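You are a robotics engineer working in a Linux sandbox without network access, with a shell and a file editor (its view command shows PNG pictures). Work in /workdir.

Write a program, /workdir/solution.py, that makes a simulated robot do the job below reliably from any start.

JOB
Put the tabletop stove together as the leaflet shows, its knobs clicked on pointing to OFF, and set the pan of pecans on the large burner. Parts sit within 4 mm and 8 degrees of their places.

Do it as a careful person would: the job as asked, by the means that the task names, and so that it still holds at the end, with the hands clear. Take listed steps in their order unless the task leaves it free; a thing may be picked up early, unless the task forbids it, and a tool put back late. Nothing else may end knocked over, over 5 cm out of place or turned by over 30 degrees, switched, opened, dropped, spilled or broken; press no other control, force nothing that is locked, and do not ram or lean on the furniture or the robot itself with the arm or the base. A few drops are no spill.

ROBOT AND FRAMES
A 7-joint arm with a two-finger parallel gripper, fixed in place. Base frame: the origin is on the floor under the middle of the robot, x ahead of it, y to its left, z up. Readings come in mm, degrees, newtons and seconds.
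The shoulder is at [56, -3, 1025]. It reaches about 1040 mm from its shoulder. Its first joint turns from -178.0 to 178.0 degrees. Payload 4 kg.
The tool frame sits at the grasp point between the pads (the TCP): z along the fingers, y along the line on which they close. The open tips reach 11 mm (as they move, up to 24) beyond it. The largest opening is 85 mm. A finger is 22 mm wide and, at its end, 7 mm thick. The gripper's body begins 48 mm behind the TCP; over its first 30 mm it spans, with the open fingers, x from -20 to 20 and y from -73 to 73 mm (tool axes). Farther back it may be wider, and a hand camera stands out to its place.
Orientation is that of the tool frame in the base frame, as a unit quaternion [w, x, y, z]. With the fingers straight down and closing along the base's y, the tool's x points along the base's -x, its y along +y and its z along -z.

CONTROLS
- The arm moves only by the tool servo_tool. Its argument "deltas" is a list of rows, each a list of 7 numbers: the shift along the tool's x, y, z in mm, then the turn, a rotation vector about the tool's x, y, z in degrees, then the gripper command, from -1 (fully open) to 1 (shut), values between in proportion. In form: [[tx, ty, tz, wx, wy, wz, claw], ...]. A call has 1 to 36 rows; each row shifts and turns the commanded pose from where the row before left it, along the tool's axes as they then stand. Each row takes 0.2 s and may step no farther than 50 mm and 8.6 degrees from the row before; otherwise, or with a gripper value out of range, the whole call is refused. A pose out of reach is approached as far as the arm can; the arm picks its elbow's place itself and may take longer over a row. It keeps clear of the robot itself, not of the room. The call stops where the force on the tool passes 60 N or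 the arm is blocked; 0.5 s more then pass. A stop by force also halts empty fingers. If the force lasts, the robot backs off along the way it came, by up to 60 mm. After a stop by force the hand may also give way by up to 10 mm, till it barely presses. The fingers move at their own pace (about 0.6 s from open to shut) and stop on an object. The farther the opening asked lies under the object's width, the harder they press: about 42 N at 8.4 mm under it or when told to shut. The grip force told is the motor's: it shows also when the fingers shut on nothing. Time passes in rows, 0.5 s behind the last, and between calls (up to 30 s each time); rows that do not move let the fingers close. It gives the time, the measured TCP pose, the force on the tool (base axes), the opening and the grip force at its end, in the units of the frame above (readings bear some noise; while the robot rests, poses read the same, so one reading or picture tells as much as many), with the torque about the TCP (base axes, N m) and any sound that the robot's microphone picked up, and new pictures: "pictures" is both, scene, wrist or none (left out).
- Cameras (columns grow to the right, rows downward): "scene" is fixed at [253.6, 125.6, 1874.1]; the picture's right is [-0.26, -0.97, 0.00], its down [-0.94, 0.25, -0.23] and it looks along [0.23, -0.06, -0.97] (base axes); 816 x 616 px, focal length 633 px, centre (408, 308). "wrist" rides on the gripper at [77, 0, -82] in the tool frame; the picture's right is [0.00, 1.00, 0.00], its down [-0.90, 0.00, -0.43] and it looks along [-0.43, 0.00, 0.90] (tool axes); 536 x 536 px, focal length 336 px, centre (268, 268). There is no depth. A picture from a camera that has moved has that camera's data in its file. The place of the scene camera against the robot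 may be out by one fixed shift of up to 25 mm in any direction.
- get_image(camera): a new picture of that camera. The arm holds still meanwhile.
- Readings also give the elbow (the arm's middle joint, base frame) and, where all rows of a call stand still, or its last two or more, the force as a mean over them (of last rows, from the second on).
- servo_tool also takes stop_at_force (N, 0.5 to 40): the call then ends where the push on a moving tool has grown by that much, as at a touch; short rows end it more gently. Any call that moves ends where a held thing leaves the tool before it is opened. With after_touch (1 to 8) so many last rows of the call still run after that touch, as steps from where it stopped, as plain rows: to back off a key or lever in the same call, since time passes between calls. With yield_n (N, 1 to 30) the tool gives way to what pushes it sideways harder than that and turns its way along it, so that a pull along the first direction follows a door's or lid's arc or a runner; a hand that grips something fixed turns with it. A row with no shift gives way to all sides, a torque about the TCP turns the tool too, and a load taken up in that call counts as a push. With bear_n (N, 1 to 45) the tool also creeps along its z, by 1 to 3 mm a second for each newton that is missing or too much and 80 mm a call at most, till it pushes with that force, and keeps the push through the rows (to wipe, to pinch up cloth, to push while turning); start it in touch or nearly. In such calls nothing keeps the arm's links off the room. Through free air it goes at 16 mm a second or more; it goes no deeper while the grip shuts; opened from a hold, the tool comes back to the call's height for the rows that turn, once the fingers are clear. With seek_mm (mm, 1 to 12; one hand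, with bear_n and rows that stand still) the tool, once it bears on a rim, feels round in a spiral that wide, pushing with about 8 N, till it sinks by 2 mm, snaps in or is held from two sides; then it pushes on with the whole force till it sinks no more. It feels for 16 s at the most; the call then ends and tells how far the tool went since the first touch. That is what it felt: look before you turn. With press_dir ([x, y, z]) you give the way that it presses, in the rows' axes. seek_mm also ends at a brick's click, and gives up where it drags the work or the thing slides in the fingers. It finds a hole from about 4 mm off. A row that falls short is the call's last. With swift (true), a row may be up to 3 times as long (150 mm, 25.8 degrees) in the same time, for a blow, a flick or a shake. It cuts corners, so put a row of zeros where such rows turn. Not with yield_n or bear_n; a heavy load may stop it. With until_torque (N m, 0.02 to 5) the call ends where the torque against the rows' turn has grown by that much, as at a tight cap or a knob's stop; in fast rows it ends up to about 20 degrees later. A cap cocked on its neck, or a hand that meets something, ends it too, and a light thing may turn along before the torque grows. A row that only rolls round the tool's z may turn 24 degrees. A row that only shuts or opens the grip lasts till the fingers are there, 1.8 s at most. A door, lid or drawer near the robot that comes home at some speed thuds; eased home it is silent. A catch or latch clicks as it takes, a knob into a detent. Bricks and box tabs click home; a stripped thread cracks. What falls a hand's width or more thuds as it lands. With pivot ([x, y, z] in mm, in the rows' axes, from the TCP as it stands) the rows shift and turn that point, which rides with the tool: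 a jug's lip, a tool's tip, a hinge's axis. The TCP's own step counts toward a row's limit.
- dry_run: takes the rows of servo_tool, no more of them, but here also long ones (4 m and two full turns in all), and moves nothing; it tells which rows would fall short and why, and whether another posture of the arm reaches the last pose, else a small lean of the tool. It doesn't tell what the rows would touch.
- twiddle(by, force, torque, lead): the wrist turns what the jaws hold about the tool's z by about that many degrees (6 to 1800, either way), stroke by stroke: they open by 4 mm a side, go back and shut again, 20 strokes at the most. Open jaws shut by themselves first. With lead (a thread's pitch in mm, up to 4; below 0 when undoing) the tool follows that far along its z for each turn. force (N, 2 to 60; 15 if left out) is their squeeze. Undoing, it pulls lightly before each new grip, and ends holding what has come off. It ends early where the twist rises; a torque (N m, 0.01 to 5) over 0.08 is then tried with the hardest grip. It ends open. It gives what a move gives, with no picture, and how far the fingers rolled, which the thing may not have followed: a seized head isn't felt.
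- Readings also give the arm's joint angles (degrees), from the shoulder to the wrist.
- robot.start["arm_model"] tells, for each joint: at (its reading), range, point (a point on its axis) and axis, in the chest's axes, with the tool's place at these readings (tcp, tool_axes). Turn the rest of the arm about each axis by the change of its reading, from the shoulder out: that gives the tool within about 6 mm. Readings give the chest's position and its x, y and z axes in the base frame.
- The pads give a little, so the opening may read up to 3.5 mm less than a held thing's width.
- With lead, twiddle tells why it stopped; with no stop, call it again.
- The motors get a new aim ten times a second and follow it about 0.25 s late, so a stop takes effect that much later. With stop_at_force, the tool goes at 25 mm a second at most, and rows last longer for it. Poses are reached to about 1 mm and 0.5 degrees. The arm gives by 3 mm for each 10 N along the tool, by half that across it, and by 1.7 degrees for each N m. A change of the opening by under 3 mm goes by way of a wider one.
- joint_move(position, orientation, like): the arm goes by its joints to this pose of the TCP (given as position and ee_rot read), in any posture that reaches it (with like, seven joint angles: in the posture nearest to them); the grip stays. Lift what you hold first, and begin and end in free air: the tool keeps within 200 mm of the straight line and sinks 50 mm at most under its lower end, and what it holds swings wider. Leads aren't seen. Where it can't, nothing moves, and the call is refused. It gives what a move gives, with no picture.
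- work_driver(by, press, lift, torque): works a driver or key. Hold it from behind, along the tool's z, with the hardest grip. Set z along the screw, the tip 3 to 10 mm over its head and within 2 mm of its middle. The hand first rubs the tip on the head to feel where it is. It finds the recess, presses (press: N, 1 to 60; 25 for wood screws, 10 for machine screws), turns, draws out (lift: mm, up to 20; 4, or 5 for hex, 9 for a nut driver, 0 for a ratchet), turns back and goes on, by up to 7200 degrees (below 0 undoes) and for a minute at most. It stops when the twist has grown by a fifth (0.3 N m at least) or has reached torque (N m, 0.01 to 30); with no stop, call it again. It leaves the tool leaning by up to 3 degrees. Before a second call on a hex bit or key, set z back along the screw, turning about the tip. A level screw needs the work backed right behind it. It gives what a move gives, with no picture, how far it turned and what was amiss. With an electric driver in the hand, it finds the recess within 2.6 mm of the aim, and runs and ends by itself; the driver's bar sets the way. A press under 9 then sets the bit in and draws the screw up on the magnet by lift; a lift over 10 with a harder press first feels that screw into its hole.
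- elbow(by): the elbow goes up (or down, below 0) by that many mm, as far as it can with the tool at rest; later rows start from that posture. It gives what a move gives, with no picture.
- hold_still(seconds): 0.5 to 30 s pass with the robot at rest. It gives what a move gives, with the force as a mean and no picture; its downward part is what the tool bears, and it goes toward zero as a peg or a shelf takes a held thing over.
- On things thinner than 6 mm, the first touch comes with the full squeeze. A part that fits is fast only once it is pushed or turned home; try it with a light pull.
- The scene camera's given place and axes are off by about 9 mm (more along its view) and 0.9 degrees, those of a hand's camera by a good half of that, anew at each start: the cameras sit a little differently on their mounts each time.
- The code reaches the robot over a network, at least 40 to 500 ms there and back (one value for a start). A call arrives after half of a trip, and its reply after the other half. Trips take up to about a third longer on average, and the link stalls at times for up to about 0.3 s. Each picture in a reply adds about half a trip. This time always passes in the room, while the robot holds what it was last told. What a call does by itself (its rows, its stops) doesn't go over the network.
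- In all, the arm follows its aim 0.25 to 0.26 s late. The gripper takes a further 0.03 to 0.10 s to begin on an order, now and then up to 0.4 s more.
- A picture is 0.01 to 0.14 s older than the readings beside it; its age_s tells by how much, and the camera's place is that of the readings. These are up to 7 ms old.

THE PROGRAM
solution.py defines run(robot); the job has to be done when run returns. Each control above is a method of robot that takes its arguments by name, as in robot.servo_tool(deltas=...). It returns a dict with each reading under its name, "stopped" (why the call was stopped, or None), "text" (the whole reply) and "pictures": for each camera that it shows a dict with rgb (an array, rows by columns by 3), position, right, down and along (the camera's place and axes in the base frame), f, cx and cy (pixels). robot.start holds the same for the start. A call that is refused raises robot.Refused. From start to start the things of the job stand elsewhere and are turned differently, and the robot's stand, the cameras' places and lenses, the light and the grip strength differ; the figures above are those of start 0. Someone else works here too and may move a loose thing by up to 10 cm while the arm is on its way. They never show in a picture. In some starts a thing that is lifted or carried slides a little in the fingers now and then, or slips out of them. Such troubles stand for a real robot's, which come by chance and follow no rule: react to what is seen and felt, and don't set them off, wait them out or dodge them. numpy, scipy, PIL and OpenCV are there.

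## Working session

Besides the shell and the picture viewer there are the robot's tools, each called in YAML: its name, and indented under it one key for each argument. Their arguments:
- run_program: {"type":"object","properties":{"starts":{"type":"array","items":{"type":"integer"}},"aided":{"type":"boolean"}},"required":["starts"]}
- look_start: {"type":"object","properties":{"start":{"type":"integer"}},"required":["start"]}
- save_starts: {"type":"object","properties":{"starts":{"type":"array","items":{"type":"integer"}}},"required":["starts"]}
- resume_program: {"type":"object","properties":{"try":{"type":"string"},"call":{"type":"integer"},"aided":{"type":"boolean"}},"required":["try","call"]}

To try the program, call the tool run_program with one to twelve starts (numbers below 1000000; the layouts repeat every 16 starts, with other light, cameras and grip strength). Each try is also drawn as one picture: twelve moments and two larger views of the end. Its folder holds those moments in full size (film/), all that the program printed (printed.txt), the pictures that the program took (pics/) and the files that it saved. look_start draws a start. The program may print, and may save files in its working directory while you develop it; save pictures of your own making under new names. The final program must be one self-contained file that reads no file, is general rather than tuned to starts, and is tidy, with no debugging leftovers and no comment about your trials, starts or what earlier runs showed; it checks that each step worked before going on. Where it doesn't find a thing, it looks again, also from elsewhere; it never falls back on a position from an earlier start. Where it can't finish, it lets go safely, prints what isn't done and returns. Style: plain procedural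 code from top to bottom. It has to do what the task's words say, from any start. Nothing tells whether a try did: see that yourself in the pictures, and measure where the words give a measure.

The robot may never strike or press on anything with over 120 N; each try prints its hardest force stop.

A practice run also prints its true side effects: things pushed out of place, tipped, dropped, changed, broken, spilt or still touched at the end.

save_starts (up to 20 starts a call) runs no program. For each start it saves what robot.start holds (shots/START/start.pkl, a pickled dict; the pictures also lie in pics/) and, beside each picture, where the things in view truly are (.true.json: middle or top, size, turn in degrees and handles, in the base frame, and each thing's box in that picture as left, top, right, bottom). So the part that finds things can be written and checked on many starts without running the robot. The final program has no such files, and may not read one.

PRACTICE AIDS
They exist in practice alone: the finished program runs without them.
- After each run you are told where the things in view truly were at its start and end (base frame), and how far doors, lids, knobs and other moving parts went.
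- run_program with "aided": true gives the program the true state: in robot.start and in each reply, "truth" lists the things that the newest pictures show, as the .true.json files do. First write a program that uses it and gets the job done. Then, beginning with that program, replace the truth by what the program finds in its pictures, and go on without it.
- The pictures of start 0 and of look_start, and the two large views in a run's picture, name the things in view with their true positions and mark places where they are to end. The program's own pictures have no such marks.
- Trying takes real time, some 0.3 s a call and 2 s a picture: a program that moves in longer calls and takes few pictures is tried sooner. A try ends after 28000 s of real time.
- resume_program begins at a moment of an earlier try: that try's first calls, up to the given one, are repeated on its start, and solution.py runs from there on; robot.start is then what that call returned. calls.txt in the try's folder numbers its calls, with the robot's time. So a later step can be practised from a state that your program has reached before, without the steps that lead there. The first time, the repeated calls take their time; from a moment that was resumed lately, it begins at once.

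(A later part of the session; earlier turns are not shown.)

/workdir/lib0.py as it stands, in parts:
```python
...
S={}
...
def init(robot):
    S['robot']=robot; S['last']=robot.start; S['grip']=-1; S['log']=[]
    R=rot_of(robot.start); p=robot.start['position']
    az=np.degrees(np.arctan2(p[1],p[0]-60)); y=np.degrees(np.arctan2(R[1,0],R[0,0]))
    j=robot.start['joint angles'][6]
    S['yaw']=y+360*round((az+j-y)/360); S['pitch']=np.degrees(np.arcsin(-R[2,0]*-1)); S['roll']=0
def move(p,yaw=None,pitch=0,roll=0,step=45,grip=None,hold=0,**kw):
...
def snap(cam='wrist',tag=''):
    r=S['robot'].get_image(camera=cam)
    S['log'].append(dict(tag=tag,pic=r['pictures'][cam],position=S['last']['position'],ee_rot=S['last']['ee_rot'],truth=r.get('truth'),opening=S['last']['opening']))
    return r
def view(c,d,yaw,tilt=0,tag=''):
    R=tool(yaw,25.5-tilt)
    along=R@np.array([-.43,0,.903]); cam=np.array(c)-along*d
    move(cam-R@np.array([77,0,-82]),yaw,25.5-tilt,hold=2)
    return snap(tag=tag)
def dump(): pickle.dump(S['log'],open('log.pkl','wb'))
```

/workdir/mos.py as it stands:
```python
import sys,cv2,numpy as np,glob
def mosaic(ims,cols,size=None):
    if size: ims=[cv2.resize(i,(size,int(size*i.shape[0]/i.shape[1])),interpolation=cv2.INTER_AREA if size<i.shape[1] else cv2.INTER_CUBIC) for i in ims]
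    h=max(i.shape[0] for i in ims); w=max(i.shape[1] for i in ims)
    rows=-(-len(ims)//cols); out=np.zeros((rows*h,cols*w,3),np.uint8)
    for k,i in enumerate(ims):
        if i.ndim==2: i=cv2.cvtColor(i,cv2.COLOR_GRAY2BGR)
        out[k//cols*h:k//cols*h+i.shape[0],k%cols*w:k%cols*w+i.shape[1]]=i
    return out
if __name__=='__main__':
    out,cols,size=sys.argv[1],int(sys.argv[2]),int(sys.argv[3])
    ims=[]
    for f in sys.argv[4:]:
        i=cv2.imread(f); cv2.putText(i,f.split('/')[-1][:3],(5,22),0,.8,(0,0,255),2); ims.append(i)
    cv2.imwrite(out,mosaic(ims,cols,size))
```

```bash
cd /workdir; D=runs/004_start7; head -12 $D/printed.txt; grep -E '^\[|TOUCH' $D/printed.txt | cut -c1-90; python3 mos.py w/a.png 3 536 $(ls $D/pics/*wrist.png | sed -n 10,15p);  python3 mos.py w/b.png 1 1100 $(ls $D/pics/*wrist.png | sed -n 16p)
```

```text
t: 7.8
position: [480.6, -40.2, 1099.6]
ee_rot: [-0.001, 1.0, -0.002, 0.0]
contact_force: [0.5, 0.9, 0.1]
wrist_torque: [-0.01, 0.02, 0.01]
opening: 85.5
grasp_force: 0.1
joint angles: [-2.7, 14.9, 4.1, 79.1, -1.1, 86.0, 6.5]
elbow: [167.7, -9.7, 1426.5]
chest position: [-0.0, -0.3, 1024.9]
chest axes: [[1.0, 0.0, 0.0], [0.0, 1.0, 0.0], [0.0, 0.0, 1.0]]
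move [ 473.82  -36.   1028.48] 0 err [-0.12  0.3   2.72] [-0.08  0.01 -0.24] F [-0.1, -0.3, -0.1] op 85.5 None [-3.3, 5.4, 3.3, 105.9, -2.4, 53.3, 7.9]
[0, 0, 0] [700.1, -284.8, 799.6] [0.0, 1.0, 0.003, 0.002] 81.7
[0, 0, 0] [700.2, -284.8, 799.8] [0.0, 1.0, 0.003, 0.002] 82.4
[0.5, 0, 0] [701.3, -284.3, 800.2] [0.0, 1.0, 0.003, 0.002] 83.2
[0.5, 0, 0] [702.0, -284.4, 799.2] [0.0, 1.0, 0.003, 0.001] 84.0
[0.5, 0, 0] [702.5, -284.5, 800.3] [0.0, 1.0, 0.003, 0.001] 84.7
[0.5, 0, 0] [703.6, -284.4, 800.4] [0.0, 1.0, 0.003, 0.002] 85.5
[0, 0.5, 0] [703.7, -285.4, 800.5] [0.0, 1.0, 0.003, 0.002] 86.2
[0, 0.5, 0] [703.6, -285.3, 800.4] [0.0, 1.0, 0.003, 0.001] 87.0
[0, 0.5, 0] [703.7, -285.3, 800.5] [0.0, 1.0, 0.003, 0.002] 87.8
[0, -1, 0] [703.6, -285.3, 800.4] [0.0, 1.0, 0.003, 0.002] 88.5
[0, -1, 0] [704.1, -283.7, 800.0] [0.0, 1.0, 0.003, 0.002] 89.3
[-1, 0, 0] [703.0, -283.1, 800.5] [0.0, 1.0, 0.003, 0.002] 90.1
[-1, 0, 0] [702.9, -283.6, 800.6] [0.0, 1.0, 0.003, 0.002] 90.8
[0, 0, 1] [702.9, -283.6, 800.5] [0.0, 1.0, 0.003, 0.001] 91.6
[0, 0, 1] [701.8, -284.1, 798.2] [0.0, 1.0, 0.003, 0.002] 92.4
[0, 0, -1] [702.1, -283.9, 799.8] [0.0, 1.0, 0.003, 0.002] 93.2
TOUCH -1 85.5 [698.8, -285.9, 750.8] [-0.2, 0.1, 0.4] stopped in row 27: the force on the 
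TOUCH -0.6 68.4 [699.1, -285.7, 756.3] [-0.4, -0.1, 1.6] stopped in row 24: the force on t
TOUCH -0.3 55.3 [700.9, -284.2, 759.9] [-0.3, 1.1, 1.4] stopped in row 22: the force on th
TOUCH 0 42.4 [699.3, -285.1, 762.2] [0.4, 0.1, 0.8] stopped in row 23: the force on the to
TOUCH 0.3 30.4 [699.0, -285.4, 763.5] [0.5, 0.5, 1.0] stopped in row 22: the force on the 
TOUCH 0.6 17.1 [699.0, -285.4, 764.2] [0.4, 0.7, 0.7] stopped in row 21: the force on the 
TOUCH 0.9 4.9 [699.4, -285.9, 764.1] [0.3, 0.8, 1.2] stopped in row 20: the force on the t
TOUCH 1 0.0 [698.6, -286.5, 763.8] [-0.5, 0.6, 0.8] stopped in row 21: the force on the to
```

View /workdir/w/a.png

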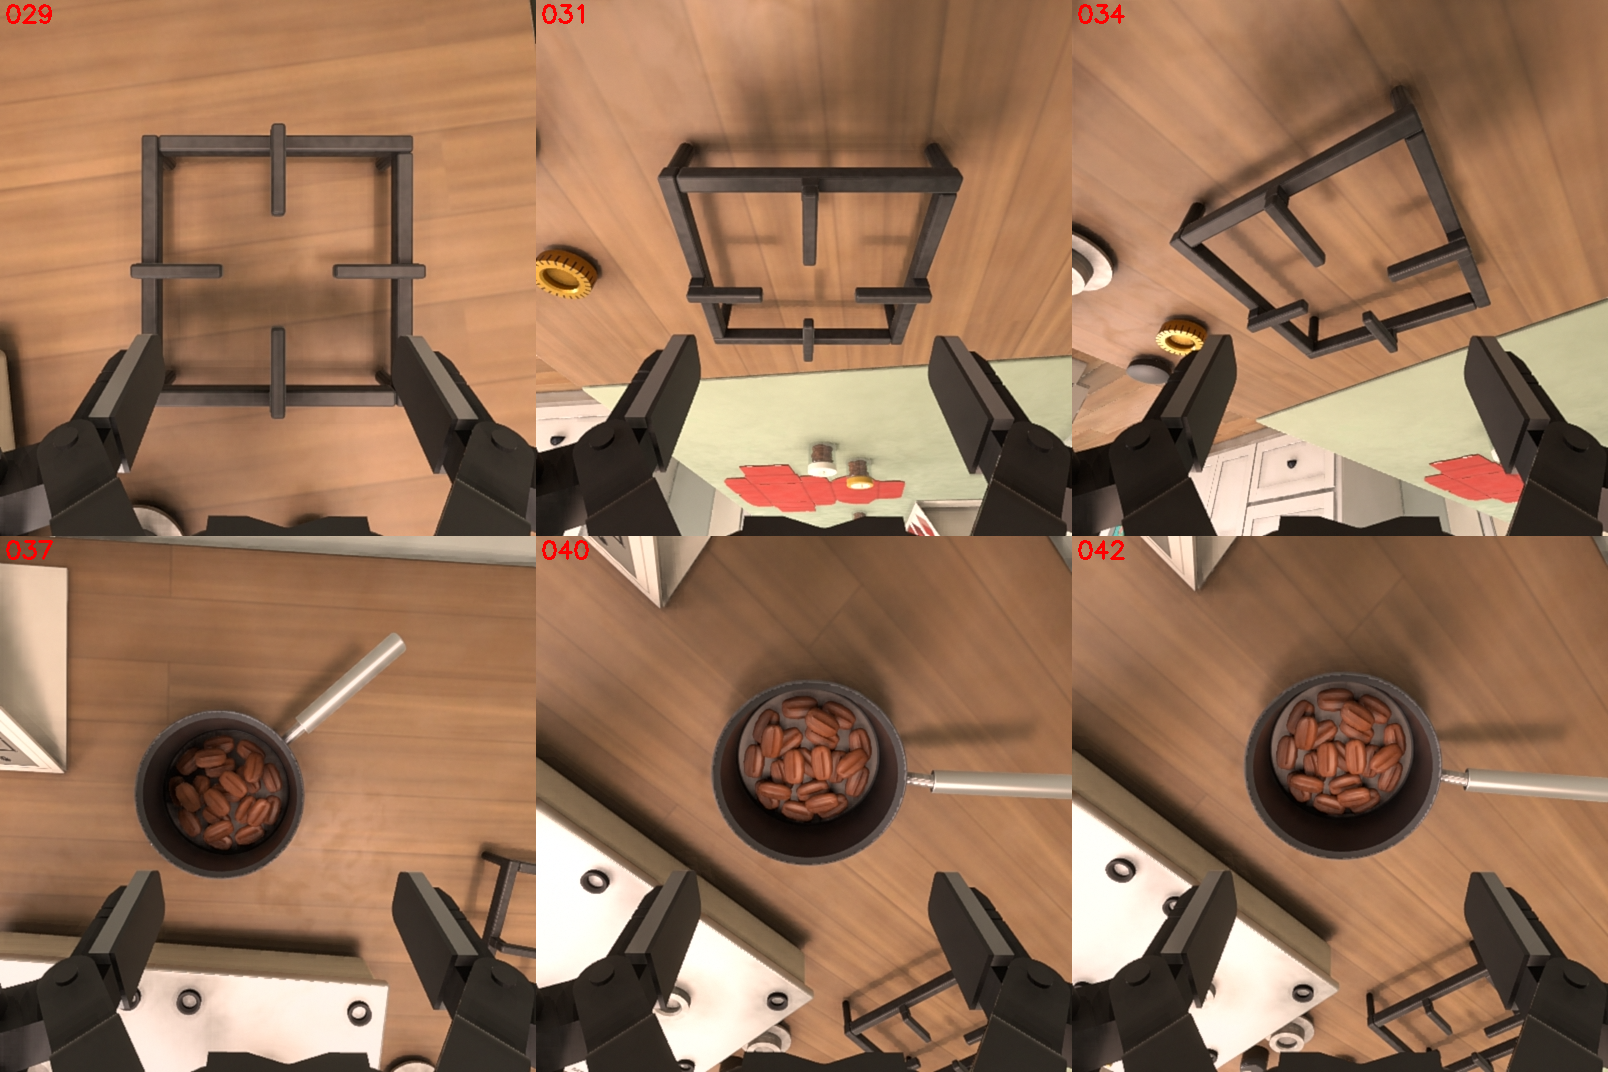

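View /workdir/w/b.png

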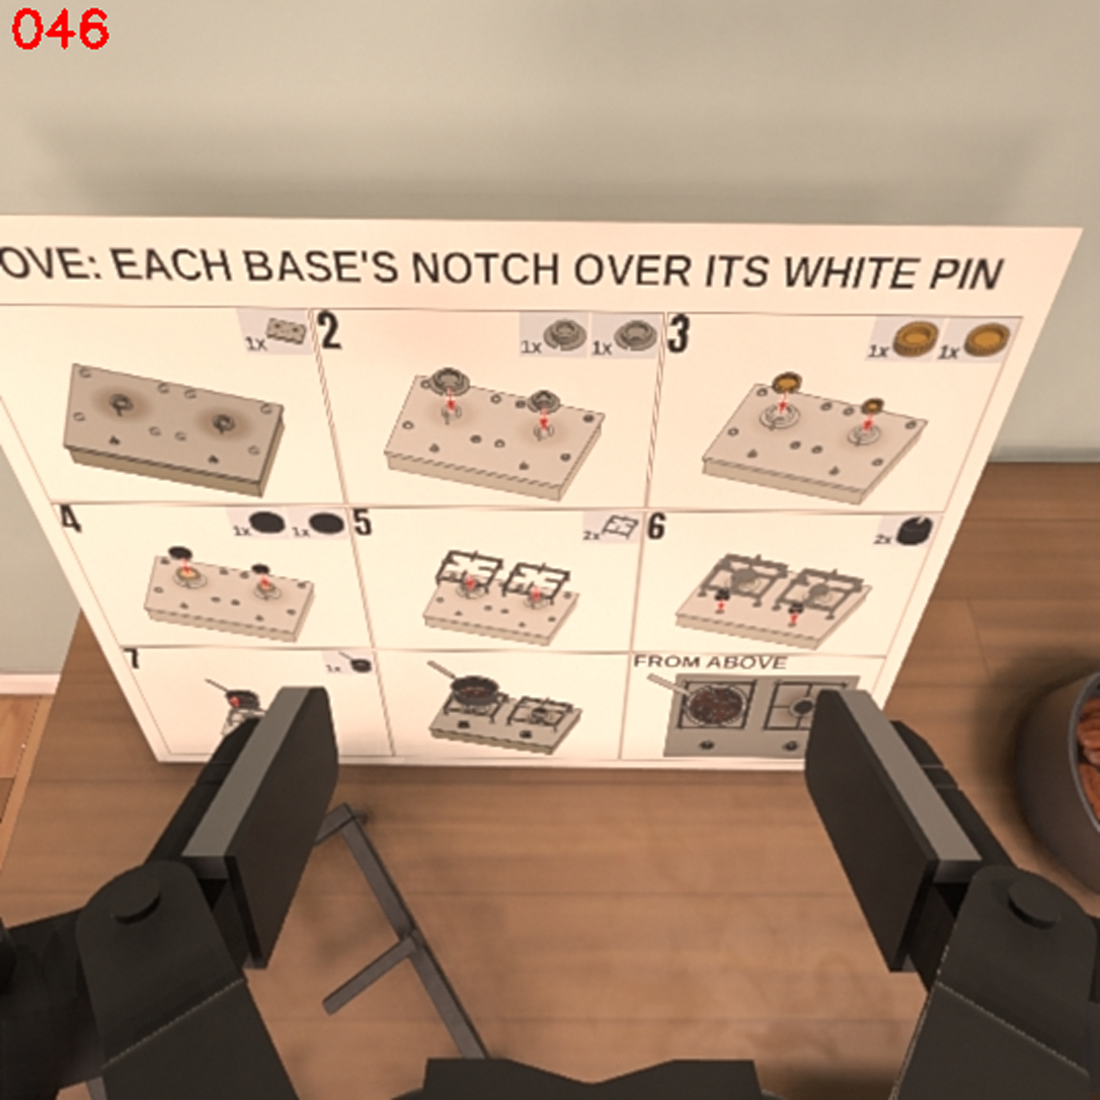

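```bash
cd /workdir; cat > vis0.py <<'EOF'
import numpy as np, cv2, pickle
from scipy.spatial.transform import Rotation as Ro
from scipy.ndimage import map_coordinates
np.set_printoptions(precision=2,suppress=True,linewidth=200)
def camera(pic,fix):
    A=np.array([pic['right'],pic['down'],pic['along']],float)
    u,_,vt=np.linalg.svd(A); A=u@vt
    return dict(o=np.array(pic['position'])+A.T@fix[:3],A=Ro.from_rotvec(fix[3:6],degrees=True).as_matrix()@A,f=pic['f']+(fix[6] if len(fix)>6 else 0),c=np.array([pic['cx'],pic['cy']])-.5,k=fix[7] if len(fix)>7 else 0)
def project(cam,P):
    q=(P-cam['o'])@cam['A'].T; n=q[...,:2]/np.maximum(q[...,2:],1)
    return n*cam['f']*(1+cam['k']*.01*(n**2).sum(-1,keepdims=True))+cam['c']
def rz(a):
    a=np.radians(a); return np.array([[np.cos(a),-np.sin(a),0],[np.sin(a),np.cos(a),0],[0,0,1]])
def find_edges(g,uv,nrm,pol,k):
    s=np.arange(-k-1,k+1.01,.5); t=np.stack([-nrm[:,1],nrm[:,0]],1)
    prof=0
    for o in(-.7,0,.7):
        q=uv[:,None]+nrm[:,None]*s[:,None]+t[:,None]*o
        prof=prof+map_coordinates(g,[q[...,1],q[...,0]],order=1,mode='nearest')/3
    d=prof[:,2:]-prof[:,:-2]; d=np.where(pol[:,None]==0,abs(d),d*pol[:,None]); s=s[1:-1]
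    i=np.argmax(d[:,1:-1]*np.exp(-.5*(s[1:-1]/(1.2*k))**2),1)+1; r=np.arange(len(i))
    a,b,c=d[r,i-1],d[r,i],d[r,i+1]
    off=s[i]+.5*np.clip(.5*(a-c)/np.minimum(a-2*b+c,-1e-6),-1,1)
    return off,np.where((b>=a)&(b>=c),b,0)
def fit(model,x0,pics,searches,prior=None,thr=4,draw=None):
    """model(x,i)->(cam,P,Pout,pol). Topology must not depend on x other than through the frozen x"""
    x=np.array(x0,float); G=[cv2.GaussianBlur(p['rgb'].astype(np.float32).mean(2),(0,0),.6) for p in pics]
    for k in searches:
        Js,rs,ws=[],[],[]; keep=[]
        for i,g in enumerate(G):
            cam,P,T,N,pol=model(x,i,x)
            uv=project(cam,P); t=project(cam,P+.01*T)-uv; t/=np.linalg.norm(t,axis=1,keepdims=True)+1e-12
            n=np.stack([t[:,1],-t[:,0]],1); n*=np.sign(((project(cam,P+.01*N)-uv)*n).sum(1))[:,None]
            ok=(uv>4).all(1)&(uv<531).all(1)&~((uv[:,1]>312)&(abs(uv[:,0]-268)>98))&(uv[:,1]<480)
            off,st=find_edges(g,uv,n,pol,k); ok&=st>thr
            J=[]
            for j in range(len(x)):
                y=x.copy(); y[j]+=.01; c2,P2,*_=model(y,i,x); J.append(((project(c2,P2)-uv)*n).sum(1)/.01)
            Js.append(np.array(J).T[ok]); rs.append(off[ok]); keep.append((uv,uv+n*off[:,None],ok))
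        J=np.vstack(Js); r=np.concatenate(rs); dx=np.zeros(len(x))
        W=np.diag(1/np.array(prior if prior is not None else [100]*len(x),float)**2)
        for it in range(8):
            e=r-J@dx; w=1/(1+(e/max(.3,k/4/(1+it/3)))**2)
            dx=np.linalg.solve(J.T@(J*w[:,None])+W,J.T@(w*r)-W@(x-x0))
        x=x+dx
    print('n',len(r),'mad',np.median(abs(e)).round(3),'per view',[round(float(np.median(abs(q))),2) for q in rs])
    if draw:
        from mos import mosaic
        ims=[]
        for p,(uv,ed,ok) in zip(pics,keep):
            lo=np.clip(uv.min(0)-15,0,535).astype(int); hi=np.clip(uv.max(0)+15,0,535).astype(int); s=draw[1]/max(hi-lo)
            im=cv2.resize(p['rgb'][lo[1]:hi[1],lo[0]:hi[0],::-1],None,fx=s,fy=s,interpolation=cv2.INTER_CUBIC)
            for q in uv: cv2.circle(im,tuple(int(v) for v in((q-lo+.5)*s-.5)*8),7,(0,0,255),-1,cv2.LINE_AA,3)
            ims.append(im)
        cv2.imwrite(draw[0],mosaic(ims,draw[2]))
    return x
def circle(c,r,z,o,side,pol,n=40):
    """side: +1 part facing the camera, -1 far part, 0 all; o camera in the part's frame"""
    a=np.arange(n)*2*np.pi/n; N=np.stack([np.cos(a),np.sin(a),0*a],1)
    P=np.array([c[0],c[1],z])+r*N; T=np.stack([-np.sin(a),np.cos(a),0*a],1)
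    return P,T,N,np.full(n,pol),N
EOF
cat > t1.py <<'EOF'
from vis0 import *
L=pickle.load(open('runs/004_start7/log.pkl','rb'))[:8]
pics=[l['pic'] for l in L]
# fix(8) pose(x,y,z,yaw) geom
def model(x,i,xf):
    out=[]
    def geo(x):
        cam=camera(pics[i],x[:8]); R=rz(x[11]); t=x[8:11]; return cam,R,t
    cam,R,t=geo(x); cf,Rf,tf=geo(xf); o=Rf.T@(cf['o']-tf)
    u0,h,v0,ro,ri,hc,ud,rd,hd=x[12:21]
    def add(c,cfz,r,z,side,pol,n=32):
        P,T,N,p,_=circle(c,r,z,o,side,pol,n)
        fac=((o[:2]-cfz-N[:,:2]*10)*N[:,:2]).sum(1)
        m=fac*side>0
        out.append((P[m],T[m],N[m],p[m]))
    for sv in(1,-1):
        for a in(1,-1):
            for b in(1,-1):
                c=np.array([u0+a*h,sv*v0+b*h]); cz=np.array([xf[12]+a*xf[13],sv*xf[14]+b*xf[13]])
                add(c,cz,ro,0,1,1); add(c,cz,ro,hc,-1,1); add(c,cz,ri,hc,1,-1,20); add(c,cz,ri,0,-1,-1,20)
        c=np.array([ud,sv*v0]); cz=np.array([xf[18],sv*xf[14]])
        add(c,cz,rd,0,1,1); add(c,cz,rd,hd,-1,1)
    if EDGE:
      for sgn in(1,-1):
        s=np.linspace(-1,1,40)[:,None]
        out.append((np.array([sgn*140,0,0])+s*[0,190,0],s*0+[0,1,0],s*0+[sgn,0,0],np.full(40,-1)))
        out.append((np.array([0,sgn*200,0])+s*[130,0,0],s*0+[1,0,0],s*0+[0,sgn,0],np.full(40,-1)))
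    P,T,N,pol=[np.concatenate(q) for q in zip(*out)]
    return cam,P@R.T+t,T@R.T,N@R.T,pol
x0=np.array([0,0,0,0,0,0,0,0, 469,-36,803,-2, 42,74,100,11,6.5,6,-98,11,2.])
pr=[10,10,10,2,2,2,.001,.001,10,10,20,5]+[.001]*9
EDGE=False
x=fit(model,x0,pics,[12,10,8,6,4],pr); print(x)
EDGE=True
pr=[10,10,10,2,2,2,.001,.001,10,10,20,5]+[5]*9
x=fit(model,x,pics,[6,4,3,2,2],pr); print(x)
pr[6:8]=5,5
x2=fit(model,x,pics,[3,2,2],pr,draw=('w/a.png',536,3)); print(x2)
np.save('w/x7.npy',x)
EOF
python3 t1.py
```

```text
n 2692 mad 0.799 per view [0.72, 0.67, 0.69, 1.04, 0.95, 1.06, 0.7, 0.91]
[ -4.1   -1.84  -7.05   0.07   0.04   0.3    0.     0.   467.08 -35.55 804.3   -2.18  42.    74.   100.    11.     6.5    6.   -98.    11.     2.  ]
n 3295 mad 0.207 per view [0.22, 0.19, 0.2, 0.15, 0.31, 0.19, 0.18, 0.48]
[ -3.8   -2.18 -10.12   0.12   0.09   0.22  -0.    -0.   468.51 -35.63 806.51  -2.27  40.85  74.84 101.13  10.29   6.49   4.42 -97.74   9.85   2.74]
n 3346 mad 0.207 per view [0.24, 0.18, 0.16, 0.17, 0.23, 0.22, 0.19, 0.43]
[ -3.96  -2.11  -8.56   0.11   0.06   0.28  -1.77  -0.34 468.45 -35.62 806.72  -2.2   40.93  74.87 101.16  10.34   6.47   4.32 -97.68   9.86   2.54]
```

View /workdir/w/a.png

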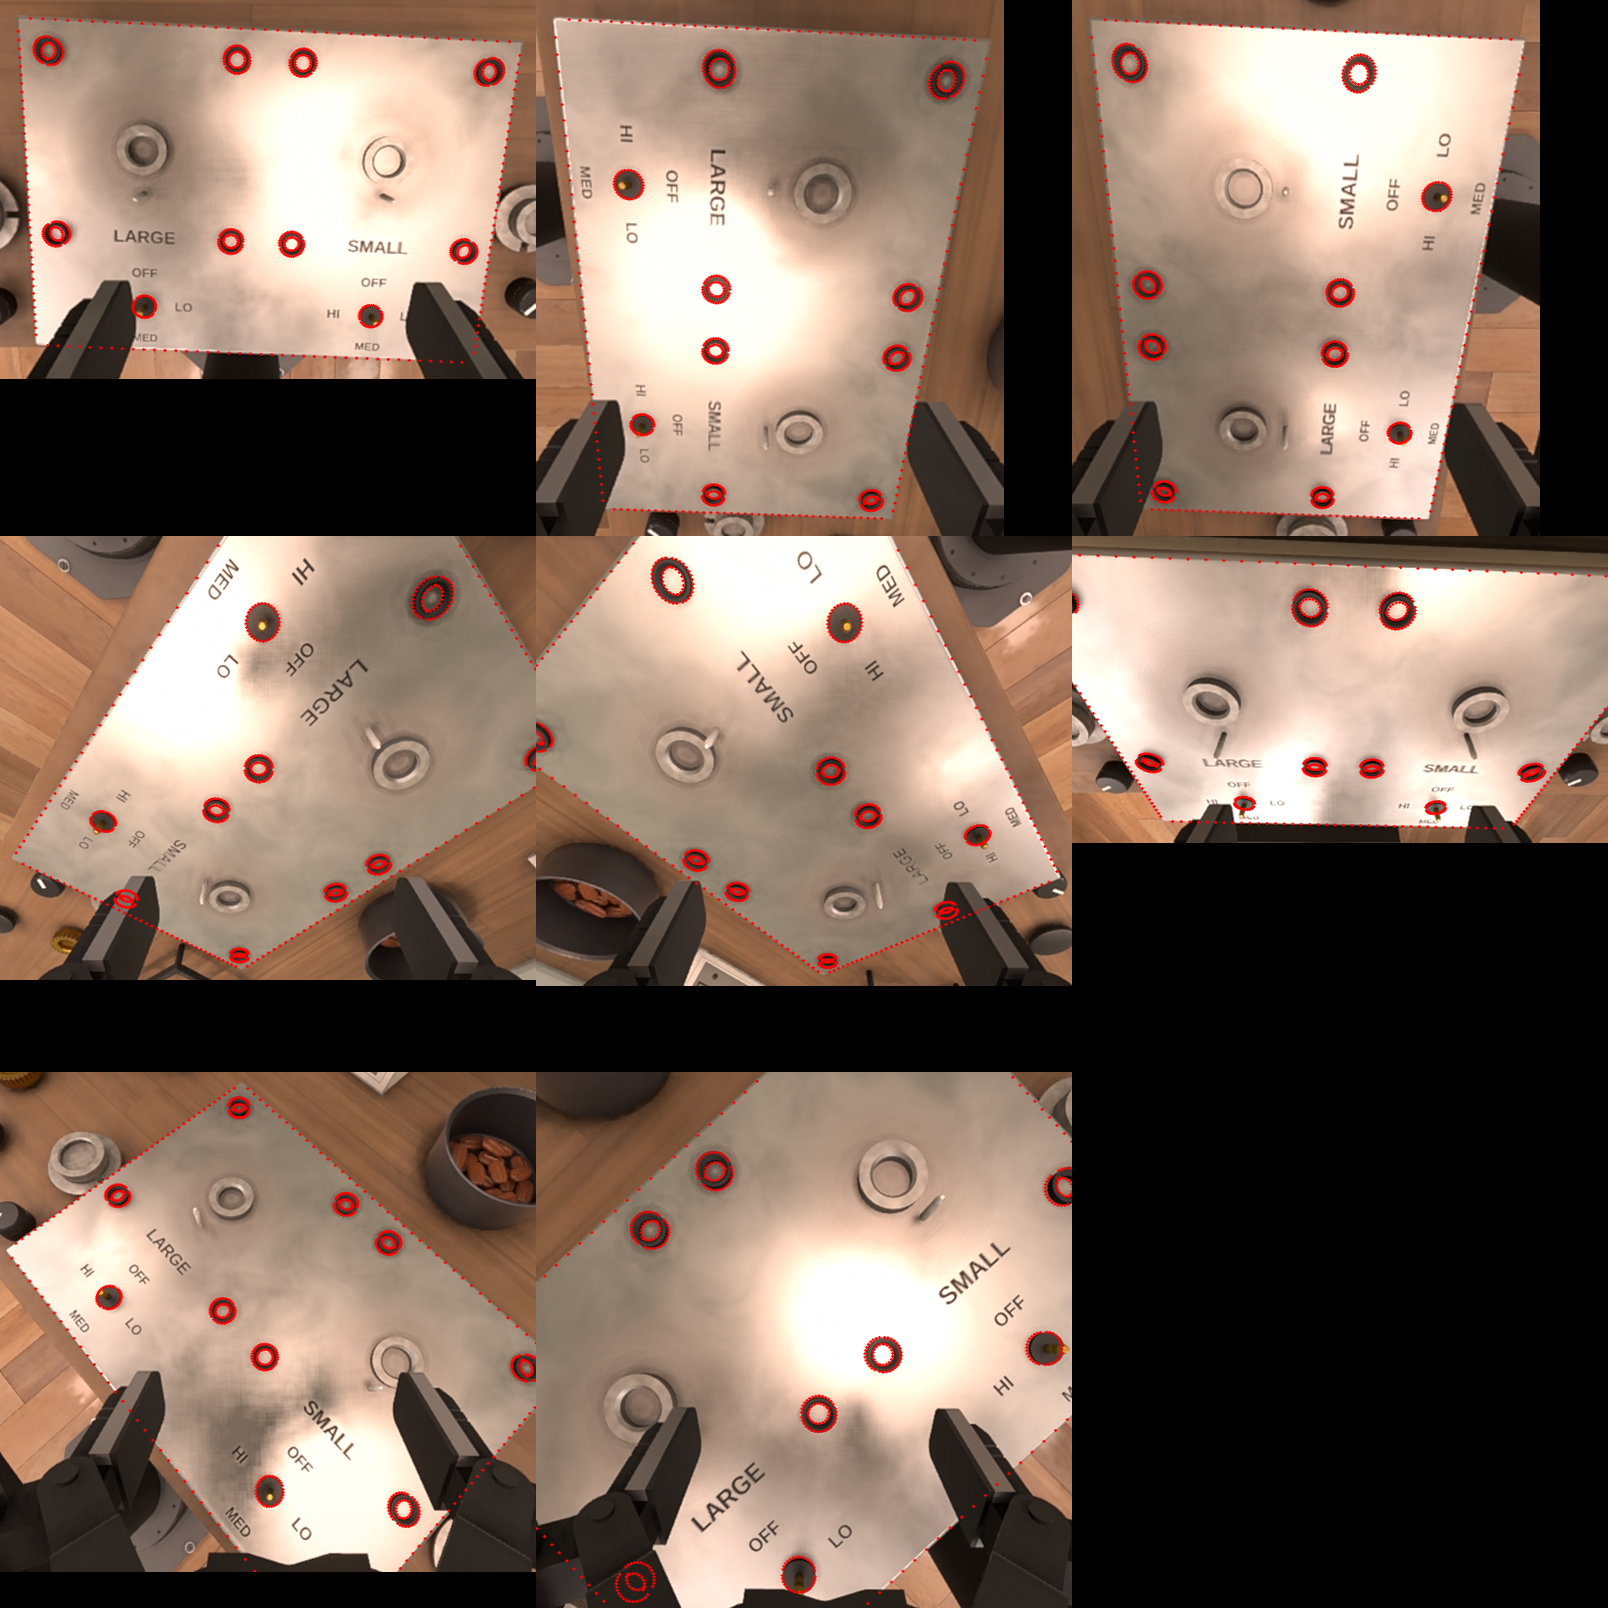

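```bash
cd /workdir; cat >> t1.py <<'EOF'
EDGE=False
pr=[10,10,10,2,2,2,.001,.001,10,10,20,5]+[.001]+[5]*8
x=fit(model,x,pics,[3,2,2,2],pr); print(x)
pr[6:8]=5,5
x2=fit(model,x,pics,[3,2,2],pr); print(x2)
L=pickle.load(open('runs/003_start6/log.pkl','rb'))[:7]
pics=[l['pic'] for l in L]
x[:8]=0; x[8:12]=486,-115,805,0
pr=[10,10,10,2,2,2,.001,.001,10,10,20,5]+[.001]*9
x=fit(model,x,pics,[14,14,12,10,8,6,4],pr); print(x)
pr=[10,10,10,2,2,2,.001,.001,10,10,20,5]+[.001]+[5]*8
x=fit(model,x,pics,[3,2,2,2],pr); print(x)
np.save('w/x6.npy',x)
EOF
python3 t1.py | tail -8
```

```text
n 2732 mad 0.177 per view [0.2, 0.18, 0.14, 0.14, 0.2, 0.18, 0.15, 0.3]
[ -3.93  -2.29  -5.72   0.15   0.06   0.3   -0.    -0.   467.93 -35.6  806.53  -2.19  40.85  73.77  99.67  10.18   6.4    4.32 -95.75   9.72   2.59]
n 2724 mad 0.178 per view [0.19, 0.18, 0.14, 0.15, 0.21, 0.18, 0.14, 0.29]
[ -3.9   -2.33  -5.68   0.16   0.06   0.29   0.5    0.02 467.88 -35.6  806.48  -2.2   40.85  73.67  99.53  10.17   6.39   4.31 -95.55   9.71   2.57]
n 1499 mad 0.323 per view [0.15, 0.36, 0.55, 0.53, 0.71, 0.34, 0.51]
[  -2.13    1.18   -3.76    0.32    0.56    0.46    0.      0.    484.86 -114.63  805.61    0.19   40.85   73.77   99.67   10.18    6.4     4.32  -95.75    9.72    2.59]
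n 1394 mad 0.157 per view [0.15, 0.13, 0.17, 0.25, 0.1, 0.18, 0.2]
[  -2.3     0.89   -4.03    0.34    0.49    0.45    0.      0.    485.24 -115.    805.36    0.19   40.85   73.98   99.98   10.36    6.2     4.72  -96.13    9.87    2.92]
```

```bash
cd /workdir; cat > solution.py <<'EOF'
exec(open('/workdir/lib0.py').read())
def run(robot):
    init(robot)
    r=robot.joint_move(position=[480,-40,1100],orientation=[0,1,0,0],like=[0,15,0,80,0,85,0])
    S.update(last=r,yaw=0)
    TT=robot.start['truth']
    T={t['name']:t for t in TT}
    G=[t for t in TT if 'grate' in t['name']]
    K=[t for t in TT if 'knob' in t['name']]
    T['stove knob']=K[0]
    c=np.array(T['tabletop stove']['centre']); c[2]=803
    view(c,300,0,10,'stove')
    view(c,280,130,35,'stove')
    view(c,280,-130,35,'stove')
    view(c,280,0,45,'stove')
    view(c+[20,100,10],170,90,60,'pinL')
    view(c+[20,-100,10],170,-90,60,'pinS')
    move([c[0],c[1],1000],0)
    for n in ['large burner base','large flame ring','large burner cap','stove knob','small burner base','small flame ring','small burner cap']:
        c=np.array(T[n]['centre']); az=np.degrees(np.arctan2(c[1],c[0]-60))
        move([c[0],c[1],930],az)
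        view(c,150,az,10,n)
        view(c,170,az+120,40,n)
        move([c[0],c[1],880],az)
        view(c,170,az-120,40,n)
        move([c[0],c[1],880],az-120)
        move([c[0],c[1],930],az)
    for n in ['large burner cap','stove knob']:
        c=np.array(T[n]['centre'])
    g=np.array(G[0]['centre'])
    move([g[0],g[1],1000],0)
    view(g,220,0,0,'grate')
    view(g,230,130,45,'grate')
    move([g[0],g[1],950],0)
    view(g,230,-130,45,'grate')
    move([g[0],g[1],1050],0)
    t=T['pecan pan']; a=np.radians(t['yaw']); g=np.array(t['centre'])-57.5*np.array([np.cos(a),np.sin(a),0])
    move([g[0]-100,g[1],1050],0,20)
    view(g+[-30,0,0],300,0,0,'pan')
    view(g,260,170,50,'pan')
    move([g[0]-150,g[1],1000],0,20)
    view(g,260,-120,40,'pan')
    move([g[0]-150,g[1],1000],0,20)
    # weigh the grate by a prong, end to end
    g=np.array(G[0]['centre']); y=(G[0]['yaw']+45)%90-45
    d=np.array([np.sin(np.radians(y)),-np.cos(np.radians(y)),0])
    p=g+54*d; p[2]=900
    move(p,y,grip=-.6); p[2]=798
    move(p,y,hold=2); print(robot.hold_still(seconds=1)['text']); snap(tag='g0')
    move(p,y,grip=1,hold=5); snap(tag='g1')
    move(p+[0,0,40],y,step=8,hold=3); print(robot.hold_still(seconds=1)['text']); snap(tag='g2')
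    move(p+[0,0,80],y+40,hold=3);move(p+[0,0,40],y,hold=3); snap(tag='g3')
    move(p,y,step=8); move(p,y,grip=-.6,hold=3); move(p+[0,0,150],y)
    dump()
EOF
```

```text
(no output)
```

run_program:
  starts: [9]
  aided: true

```text
start 9: the program ran to its end; ended at 278 s after 117 calls; force stops 0; side effects: none; picture: runs/005_start9/film.png
truly, at the start (base frame, mm): tabletop stove middle [427.0, -82.0, 787.0], turned -87.0 degrees; large burner base middle [434.0, 218.0, 753.0], turned -87.0 degrees; large flame ring middle [456.0, 364.0, 749.0], turned -180.0 degrees; large burner cap middle [368.0, 323.0, 747.0], turned 155.0 degrees; burner grate middle [612.0, 353.0, 769.0], turned -159.0 degrees; small burner base middle [447.0, -365.0, 753.0], turned 170.0 degrees; small flame ring middle [452.0, -489.0, 749.0], turned 157.0 degrees; small burner cap middle [289.0, -427.0, 747.0], turned 31.0 degrees; burner grate middle [631.0, -443.0, 769.0], turned -107.0 degrees; pecan pan middle [703.0, -148.0, 781.0], turned -98.0 degrees; stove knob middle [286.0, 255.0, 752.0], turned 96.0 degrees; stove knob middle [285.0, -550.0, 752.0], turned 60.0 degrees
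truly, at the end (base frame, mm): tabletop stove middle [427.0, -82.0, 787.0], turned -87.0 degrees; large burner base middle [434.0, 218.0, 753.0], turned -87.0 degrees; large flame ring middle [537.0, 320.0, 749.0], turned -177.0 degrees; large burner cap middle [368.0, 323.0, 747.0], turned 155.0 degrees; burner grate middle [612.0, 354.0, 769.0], turned -159.0 degrees; small burner base middle [447.0, -365.0, 753.0], turned 170.0 degrees; small flame ring middle [452.0, -489.0, 749.0], turned 157.0 degrees; small burner cap middle [289.0, -427.0, 747.0], turned 31.0 degrees; burner grate middle [631.0, -443.0, 769.0], turned -107.0 degrees; pecan pan middle [703.0, -148.0, 781.0], turned -98.0 degrees; stove knob middle [286.0, 255.0, 752.0], turned 96.0 degrees; stove knob middle [285.0, -550.0, 752.0], turned 60.0 degrees; stove leaflet middle [834.0, 225.0, 873.0], turned -90.0 degrees
-6.2]
move [ 675.03 -153.37  920.2 ] -120 err [-0.13 -0.03 -0.  ] [0.05 0.19 0.15] F [-0.1, -0.4, -0.3] op 85.4 None [-27.8, 49.6, -16.3, 56.8, -1.7, 71.6, -102.2]
move [ 561.    -91.06 1000.  ] 0 err [-1.    0.06 -0.5 ] [-0.19  0.39 -0.27] F [0.8, 0.1, 0.8] op 85.4 None [-46.0, 22.8, -45.7, 98.4, 20.2, 46.0, -5.8]
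move [631.35 302.59 900.  ] 21.0 err [0.15 0.61 0.1 ] [ 0.18 -0.32  0.15] F [0.3, -0.4, 0.3] op 67.9 None [15.4, 58.7, -38.2, 46.4, 31.9, 82.8, -21.4]
move [631.35 302.59 798.  ] 21.0 err [ 1.15 -0.29  0.1 ] [0.23 0.04 0.27] F [0.7, -0.2, 0.5] op 67.9 None [14.1, 64.3, -36.9, 54.7, 34.9, 70.0, -24.6]
t: 261.4
position: [632.4, 302.5, 798.4]
ee_rot: [-0.002, 0.984, 0.18, 0.0]
contact_force: [0.8, -0.2, -0.8]
mean force: [-0.17, -0.01, -0.07]
wrist_torque: [-0.01, 0.01, -0.04]
opening: 67.9
grasp_force: 0.1
joint angles: [14.1, 64.3, -36.9, 54.7, 34.9, 70.1, -24.6]
elbow: [428.2, 86.8, 1207.2]
chest position: [-0.0, -0.1, 1024.6]
chest axes: [[1.0, 0.0, 0.0], [0.0, 1.0, 0.0], [0.0, 0.0, 1.0]]
move [631.35 302.59 798.  ] 21.0 err [0.15 0.41 0.9 ] [-0.38  0.16 -0.32] F [-0.5, -0.6, 0.2] op 48.9 None [14.5, 64.1, -36.6, 54.9, 35.3, 70.1, -24.6]
move [631.35 302.59 838.  ] 21.0 err [-0.55  0.11  0.7 ] [-0.09 -0.13  0.02] F [-0.1, 0.0, -5.3] op 48.9 None [14.6, 61.6, -37.1, 52.5, 33.4, 74.6, -23.4]
t: 268.0
position: [630.9, 302.5, 838.9]
ee_rot: [-0.003, 0.983, 0.182, -0.002]
contact_force: [-0.6, 0.5, -5.9]
mean force: [-0.11, -0.08, -5.45]
wrist_torque: [-0.28, -0.12, 0.0]
opening: 48.9
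grasp_force: 37.3
joint angles: [14.3, 61.6, -37.4, 52.4, 33.1, 74.7, -23.1]
elbow: [418.2, 81.6, 1227.9]
chest position: [0.1, 0.0, 1024.6]
chest axes: [[1.0, 0.0, -0.0001], [0.0, 1.0, -0.0001], [0.0001, 0.0001, 1.0]]
move [631.35 302.59 878.  ] 61.0 err [ 0.25 -0.99  0.2 ] [0.28 0.43 0.33] F [0.0, 0.7, -5.6] op 48.9 None [12.4, 61.1, -45.7, 49.6, 39.0, 80.9, 14.9]
move [631.35 302.59 838.  ] 21.0 err [-0.25 -0.49 -0.7 ] [-0.2  -0.15 -0.56] F [0.4, 0.1, -5.2] op 48.9 None [14.8, 61.5, -36.5, 52.7, 33.0, 74.3, -22.7]
move [631.35 302.59 798.  ] 21.0 err [0.55 0.61 1.  ] [-0.32 -0.18 -0.09] F [-0.4, -0.5, -4.8] op 48.9 None [14.5, 64.5, -36.8, 54.2, 35.2, 70.8, -24.5]
move [631.35 302.59 798.  ] 21.0 err [ 0.05  0.01 -0.5 ] [0.3  0.29 0.38] F [0.2, -0.1, 0.1] op 68.3 None [14.0, 64.1, -36.9, 55.4, 35.0, 69.4, -25.1]
move [631.35 302.59 948.  ] 21.0 err [-0.75  0.01  0.4 ] [ 0.25 -0.07 -0.09] F [0.2, 0.7, -0.8] op 68.3 None [16.4, 56.7, -38.8, 41.1, 31.3, 89.2, -19.6]
```

```bash
cd /workdir; python3 - <<'EOF'
import pickle,cv2
from mos import mosaic
L=pickle.load(open('runs/005_start9/log.pkl','rb'))
ims=[]
for i,l in enumerate(L):
    im=l['pic']['rgb'][:,:,::-1].copy(); cv2.putText(im,str(i),(5,50),0,2,(0,0,255),4); ims.append(im)
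    print(i,l['tag'],[t['centre'] for t in l['truth'] if t['name']=='large flame ring'],end=' | ')
cv2.imwrite('w/a.png',mosaic(ims[4:13]+ims[27:],5,330))
EOF
grep -v None runs/005_start9/printed.txt | grep ^move | cut -c1-300
```

```text
0 stove [[456.0, 364.0, 749.0]] | 1 stove [[456.0, 364.0, 749.0]] | 2 stove [[456.0, 364.0, 749.0]] | 3 stove [[456.0, 364.0, 749.0]] | 4 pinL [[456.0, 364.0, 749.0]] | 5 pinS [[456.0, 364.0, 749.0]] | 6 large burner base [[456.0, 364.0, 749.0]] | 7 large burner base [[456.0, 364.0, 749.0]] | 8 large burner base [[456.0, 364.0, 749.0]] | 9 large flame ring [[537.0, 320.0, 749.0]] | 10 large flame ring [[537.0, 320.0, 749.0]] | 11 large flame ring [[537.0, 320.0, 749.0]] | 12 large burner cap [[537.0, 320.0, 749.0]] | 13 large burner cap [[537.0, 320.0, 749.0]] | 14 large burner cap [[537.0, 320.0, 749.0]] | 15 stove knob [[537.0, 320.0, 749.0]] | 16 stove knob [[537.0, 320.0, 749.0]] | 17 stove knob [[537.0, 320.0, 749.0]] | 18 small burner base [[537.0, 320.0, 749.0]] | 19 small burner base [[537.0, 320.0, 749.0]] | 20 small burner base [[537.0, 320.0, 749.0]] | 21 small flame ring [[537.0, 320.0, 749.0]] | 22 small flame ring [[537.0, 320.0, 749.0]] | 23 small flame ring [[537.0, 320.0, 749.0]] | 24 small burner cap [[537.0, 320.0, 749.0]] | 25 small burner cap [[537.0, 320.0, 749.0]] | 26 small burner cap [[537.0, 320.0, 749.0]] | 27 grate [[537.0, 320.0, 749.0]] | 28 grate [[537.0, 320.0, 749.0]] | 29 grate [[537.0, 320.0, 749.0]] | 30 pan [[537.0, 320.0, 749.0]] | 31 pan [[537.0, 320.0, 749.0]] | 32 pan [[537.0, 320.0, 749.0]] | 33 g0 [[537.0, 320.0, 749.0]] | 34 g1 [[537.0, 320.0, 749.0]] | 35 g2 [[537.0, 320.0, 749.0]] | 36 g3 [[537.0, 320.0, 749.0]] | 
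```

View /workdir/w/a.png

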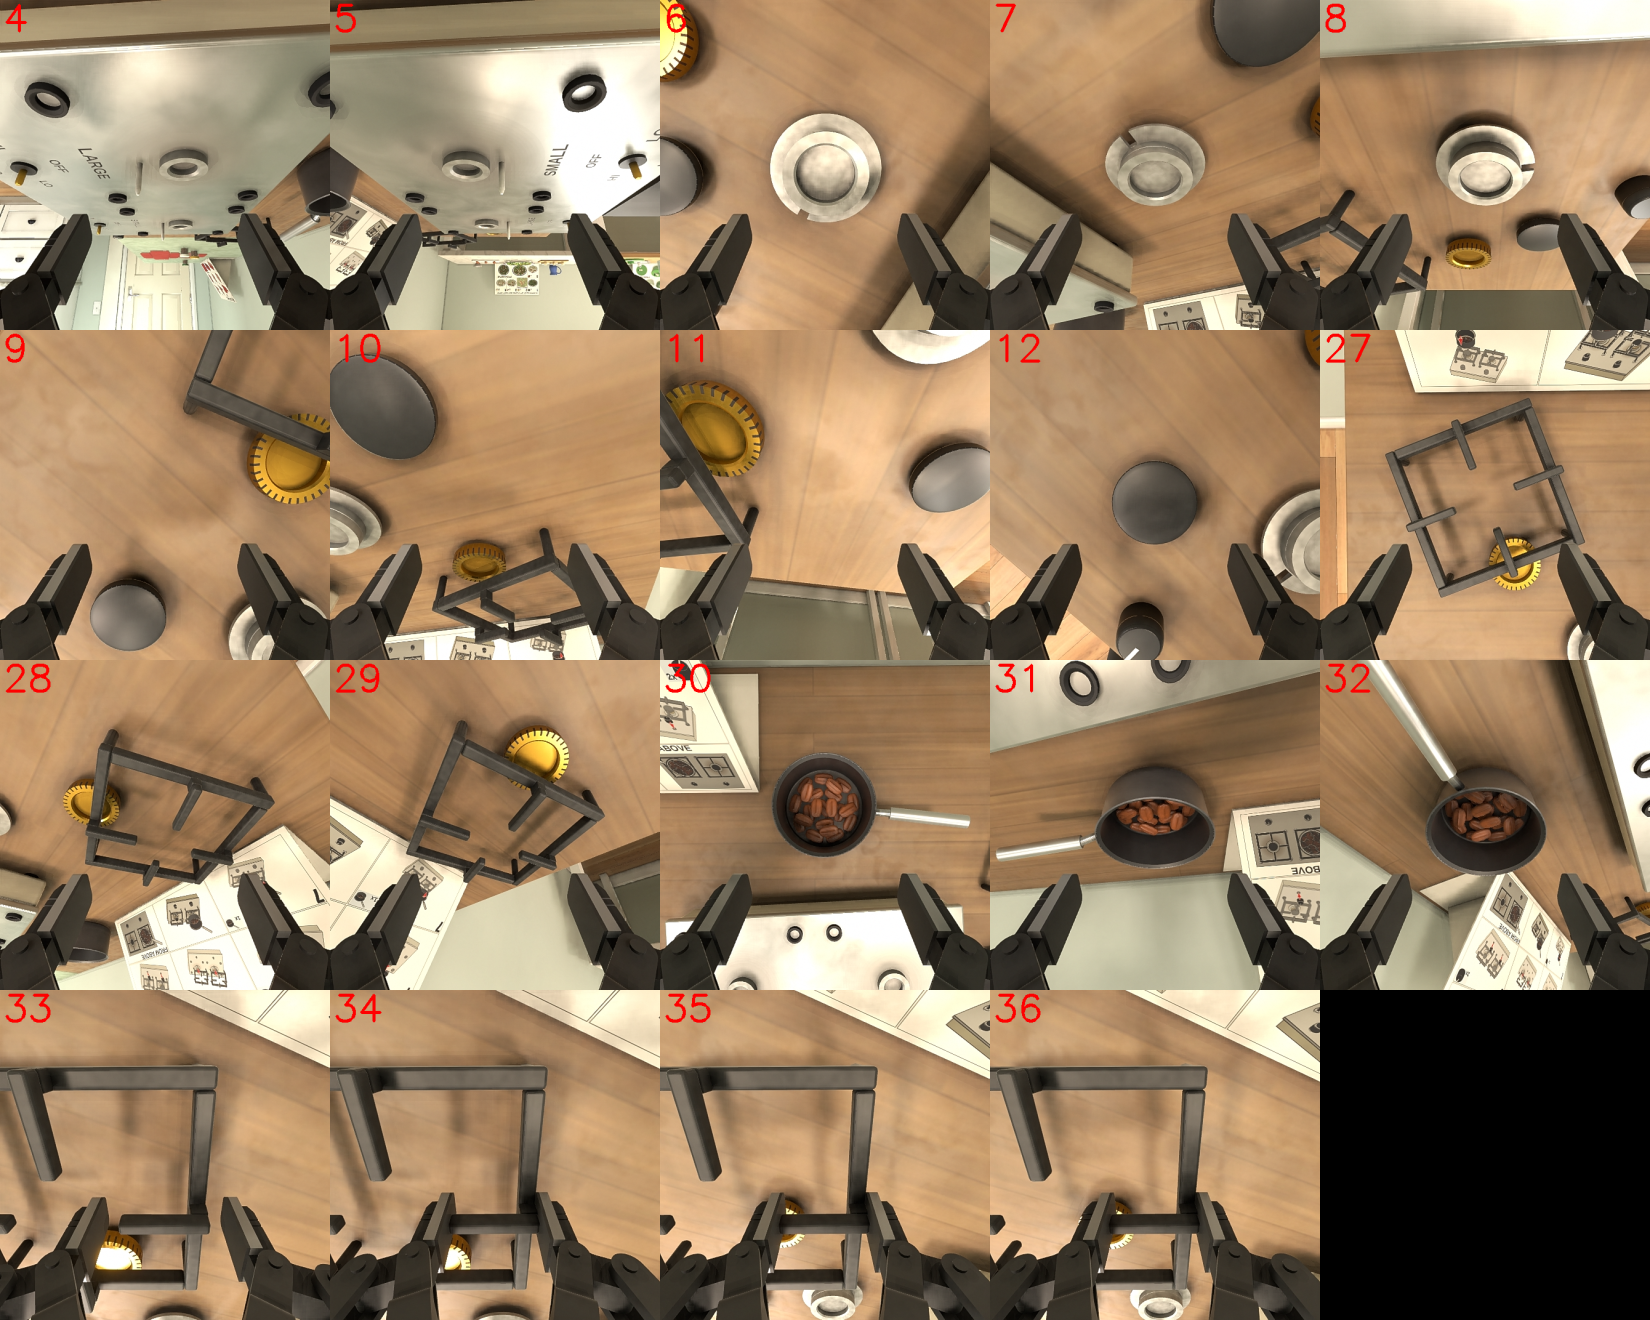

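```bash
cd /workdir; cat > t2.py <<'EOF'
src=open('t1.py').read().split('x0=np.array')[0].replace("004_start7","005_start9").replace('[:8]\n','[:6]\n',1)
exec(src)
EDGE=False
x=np.array([0,0,0,0,0,0,0,0, 427,-82,806,3, 40,74,100,10.4,6.1,5,-97,10,3.])
pr=[10,10,10,2,2,2,.001,.001,10,10,20,5]+[.001]*9
x=fit(model,x,pics,[14,14,12,10,8,6,4,3,2,2],pr); print(x)
np.save('w/x9.npy',x)
EOF
python3 t2.py
cat > t3.py <<'EOF'
from vis0 import *
from mos import mosaic
import sys
fix=np.load('w/x9.npy')[:8]
L=pickle.load(open('runs/005_start9/log.pkl','rb'))
# side-on unwrap: warp onto the vertical plane through the axis that faces the camera
def side(l,c,z0,half=45,h=(-12,45),s=7,fix=fix):
    cam=camera(l['pic'],fix); d=cam['o'][:2]-c; d/=np.linalg.norm(d); t=np.array([-d[1],d[0],0])
    a,b=np.meshgrid(np.arange(-half,half,1/s),np.arange(h[1],h[0],-1/s))
    P=np.array([*c,z0])+a[...,None]*t+b[...,None]*[0,0,1]
    uv=project(cam,P).astype(np.float32); im=cv2.remap(l['pic']['rgb'][:,:,::-1],uv[...,0],uv[...,1],cv2.INTER_CUBIC)
    im=(255*(im/255.)**.7).astype(np.uint8)
    for z in range(0,h[1],5):
        y=int((h[1]-z)*s); 
        for x in range(-half//5*5+5,half,5): cv2.circle(im,(int((x+half)*s),y),1 if (z%10 or x%10) else 2,(0,0,255) if x and z else (255,0,0),-1)
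    return im
if __name__=='__main__':
    x=np.load('w/x9.npy'); R=rz(x[11]); W=lambda u,v:(x[8:11]+R@[u,v,0])[:2]
    ims=[side(L[4],W(40,100),x[10]),side(L[5],W(40,-100),x[10]),side(L[4],W(-97,100),x[10])]
    for i,c in [(8,(434,218)),(20,(447,-365)),(23,(452,-489)),(14,(368,323)),(26,(289,-427)),(17,(286,255))]: ims.append(side(L[i],np.array(c,float),740))
    cv2.imwrite('w/a.png',mosaic(ims,3))
EOF
python3 t3.py
```

```text
n 1707 mad 0.247 per view [0.2, 0.21, 0.25, 0.37, 0.29, 0.34]
[  1.94  -5.84  -1.56   0.35   0.48  -0.29  -0.    -0.   426.49 -82.4  806.16   2.39  40.    74.   100.    10.4    6.1    5.   -97.    10.     3.  ]
```

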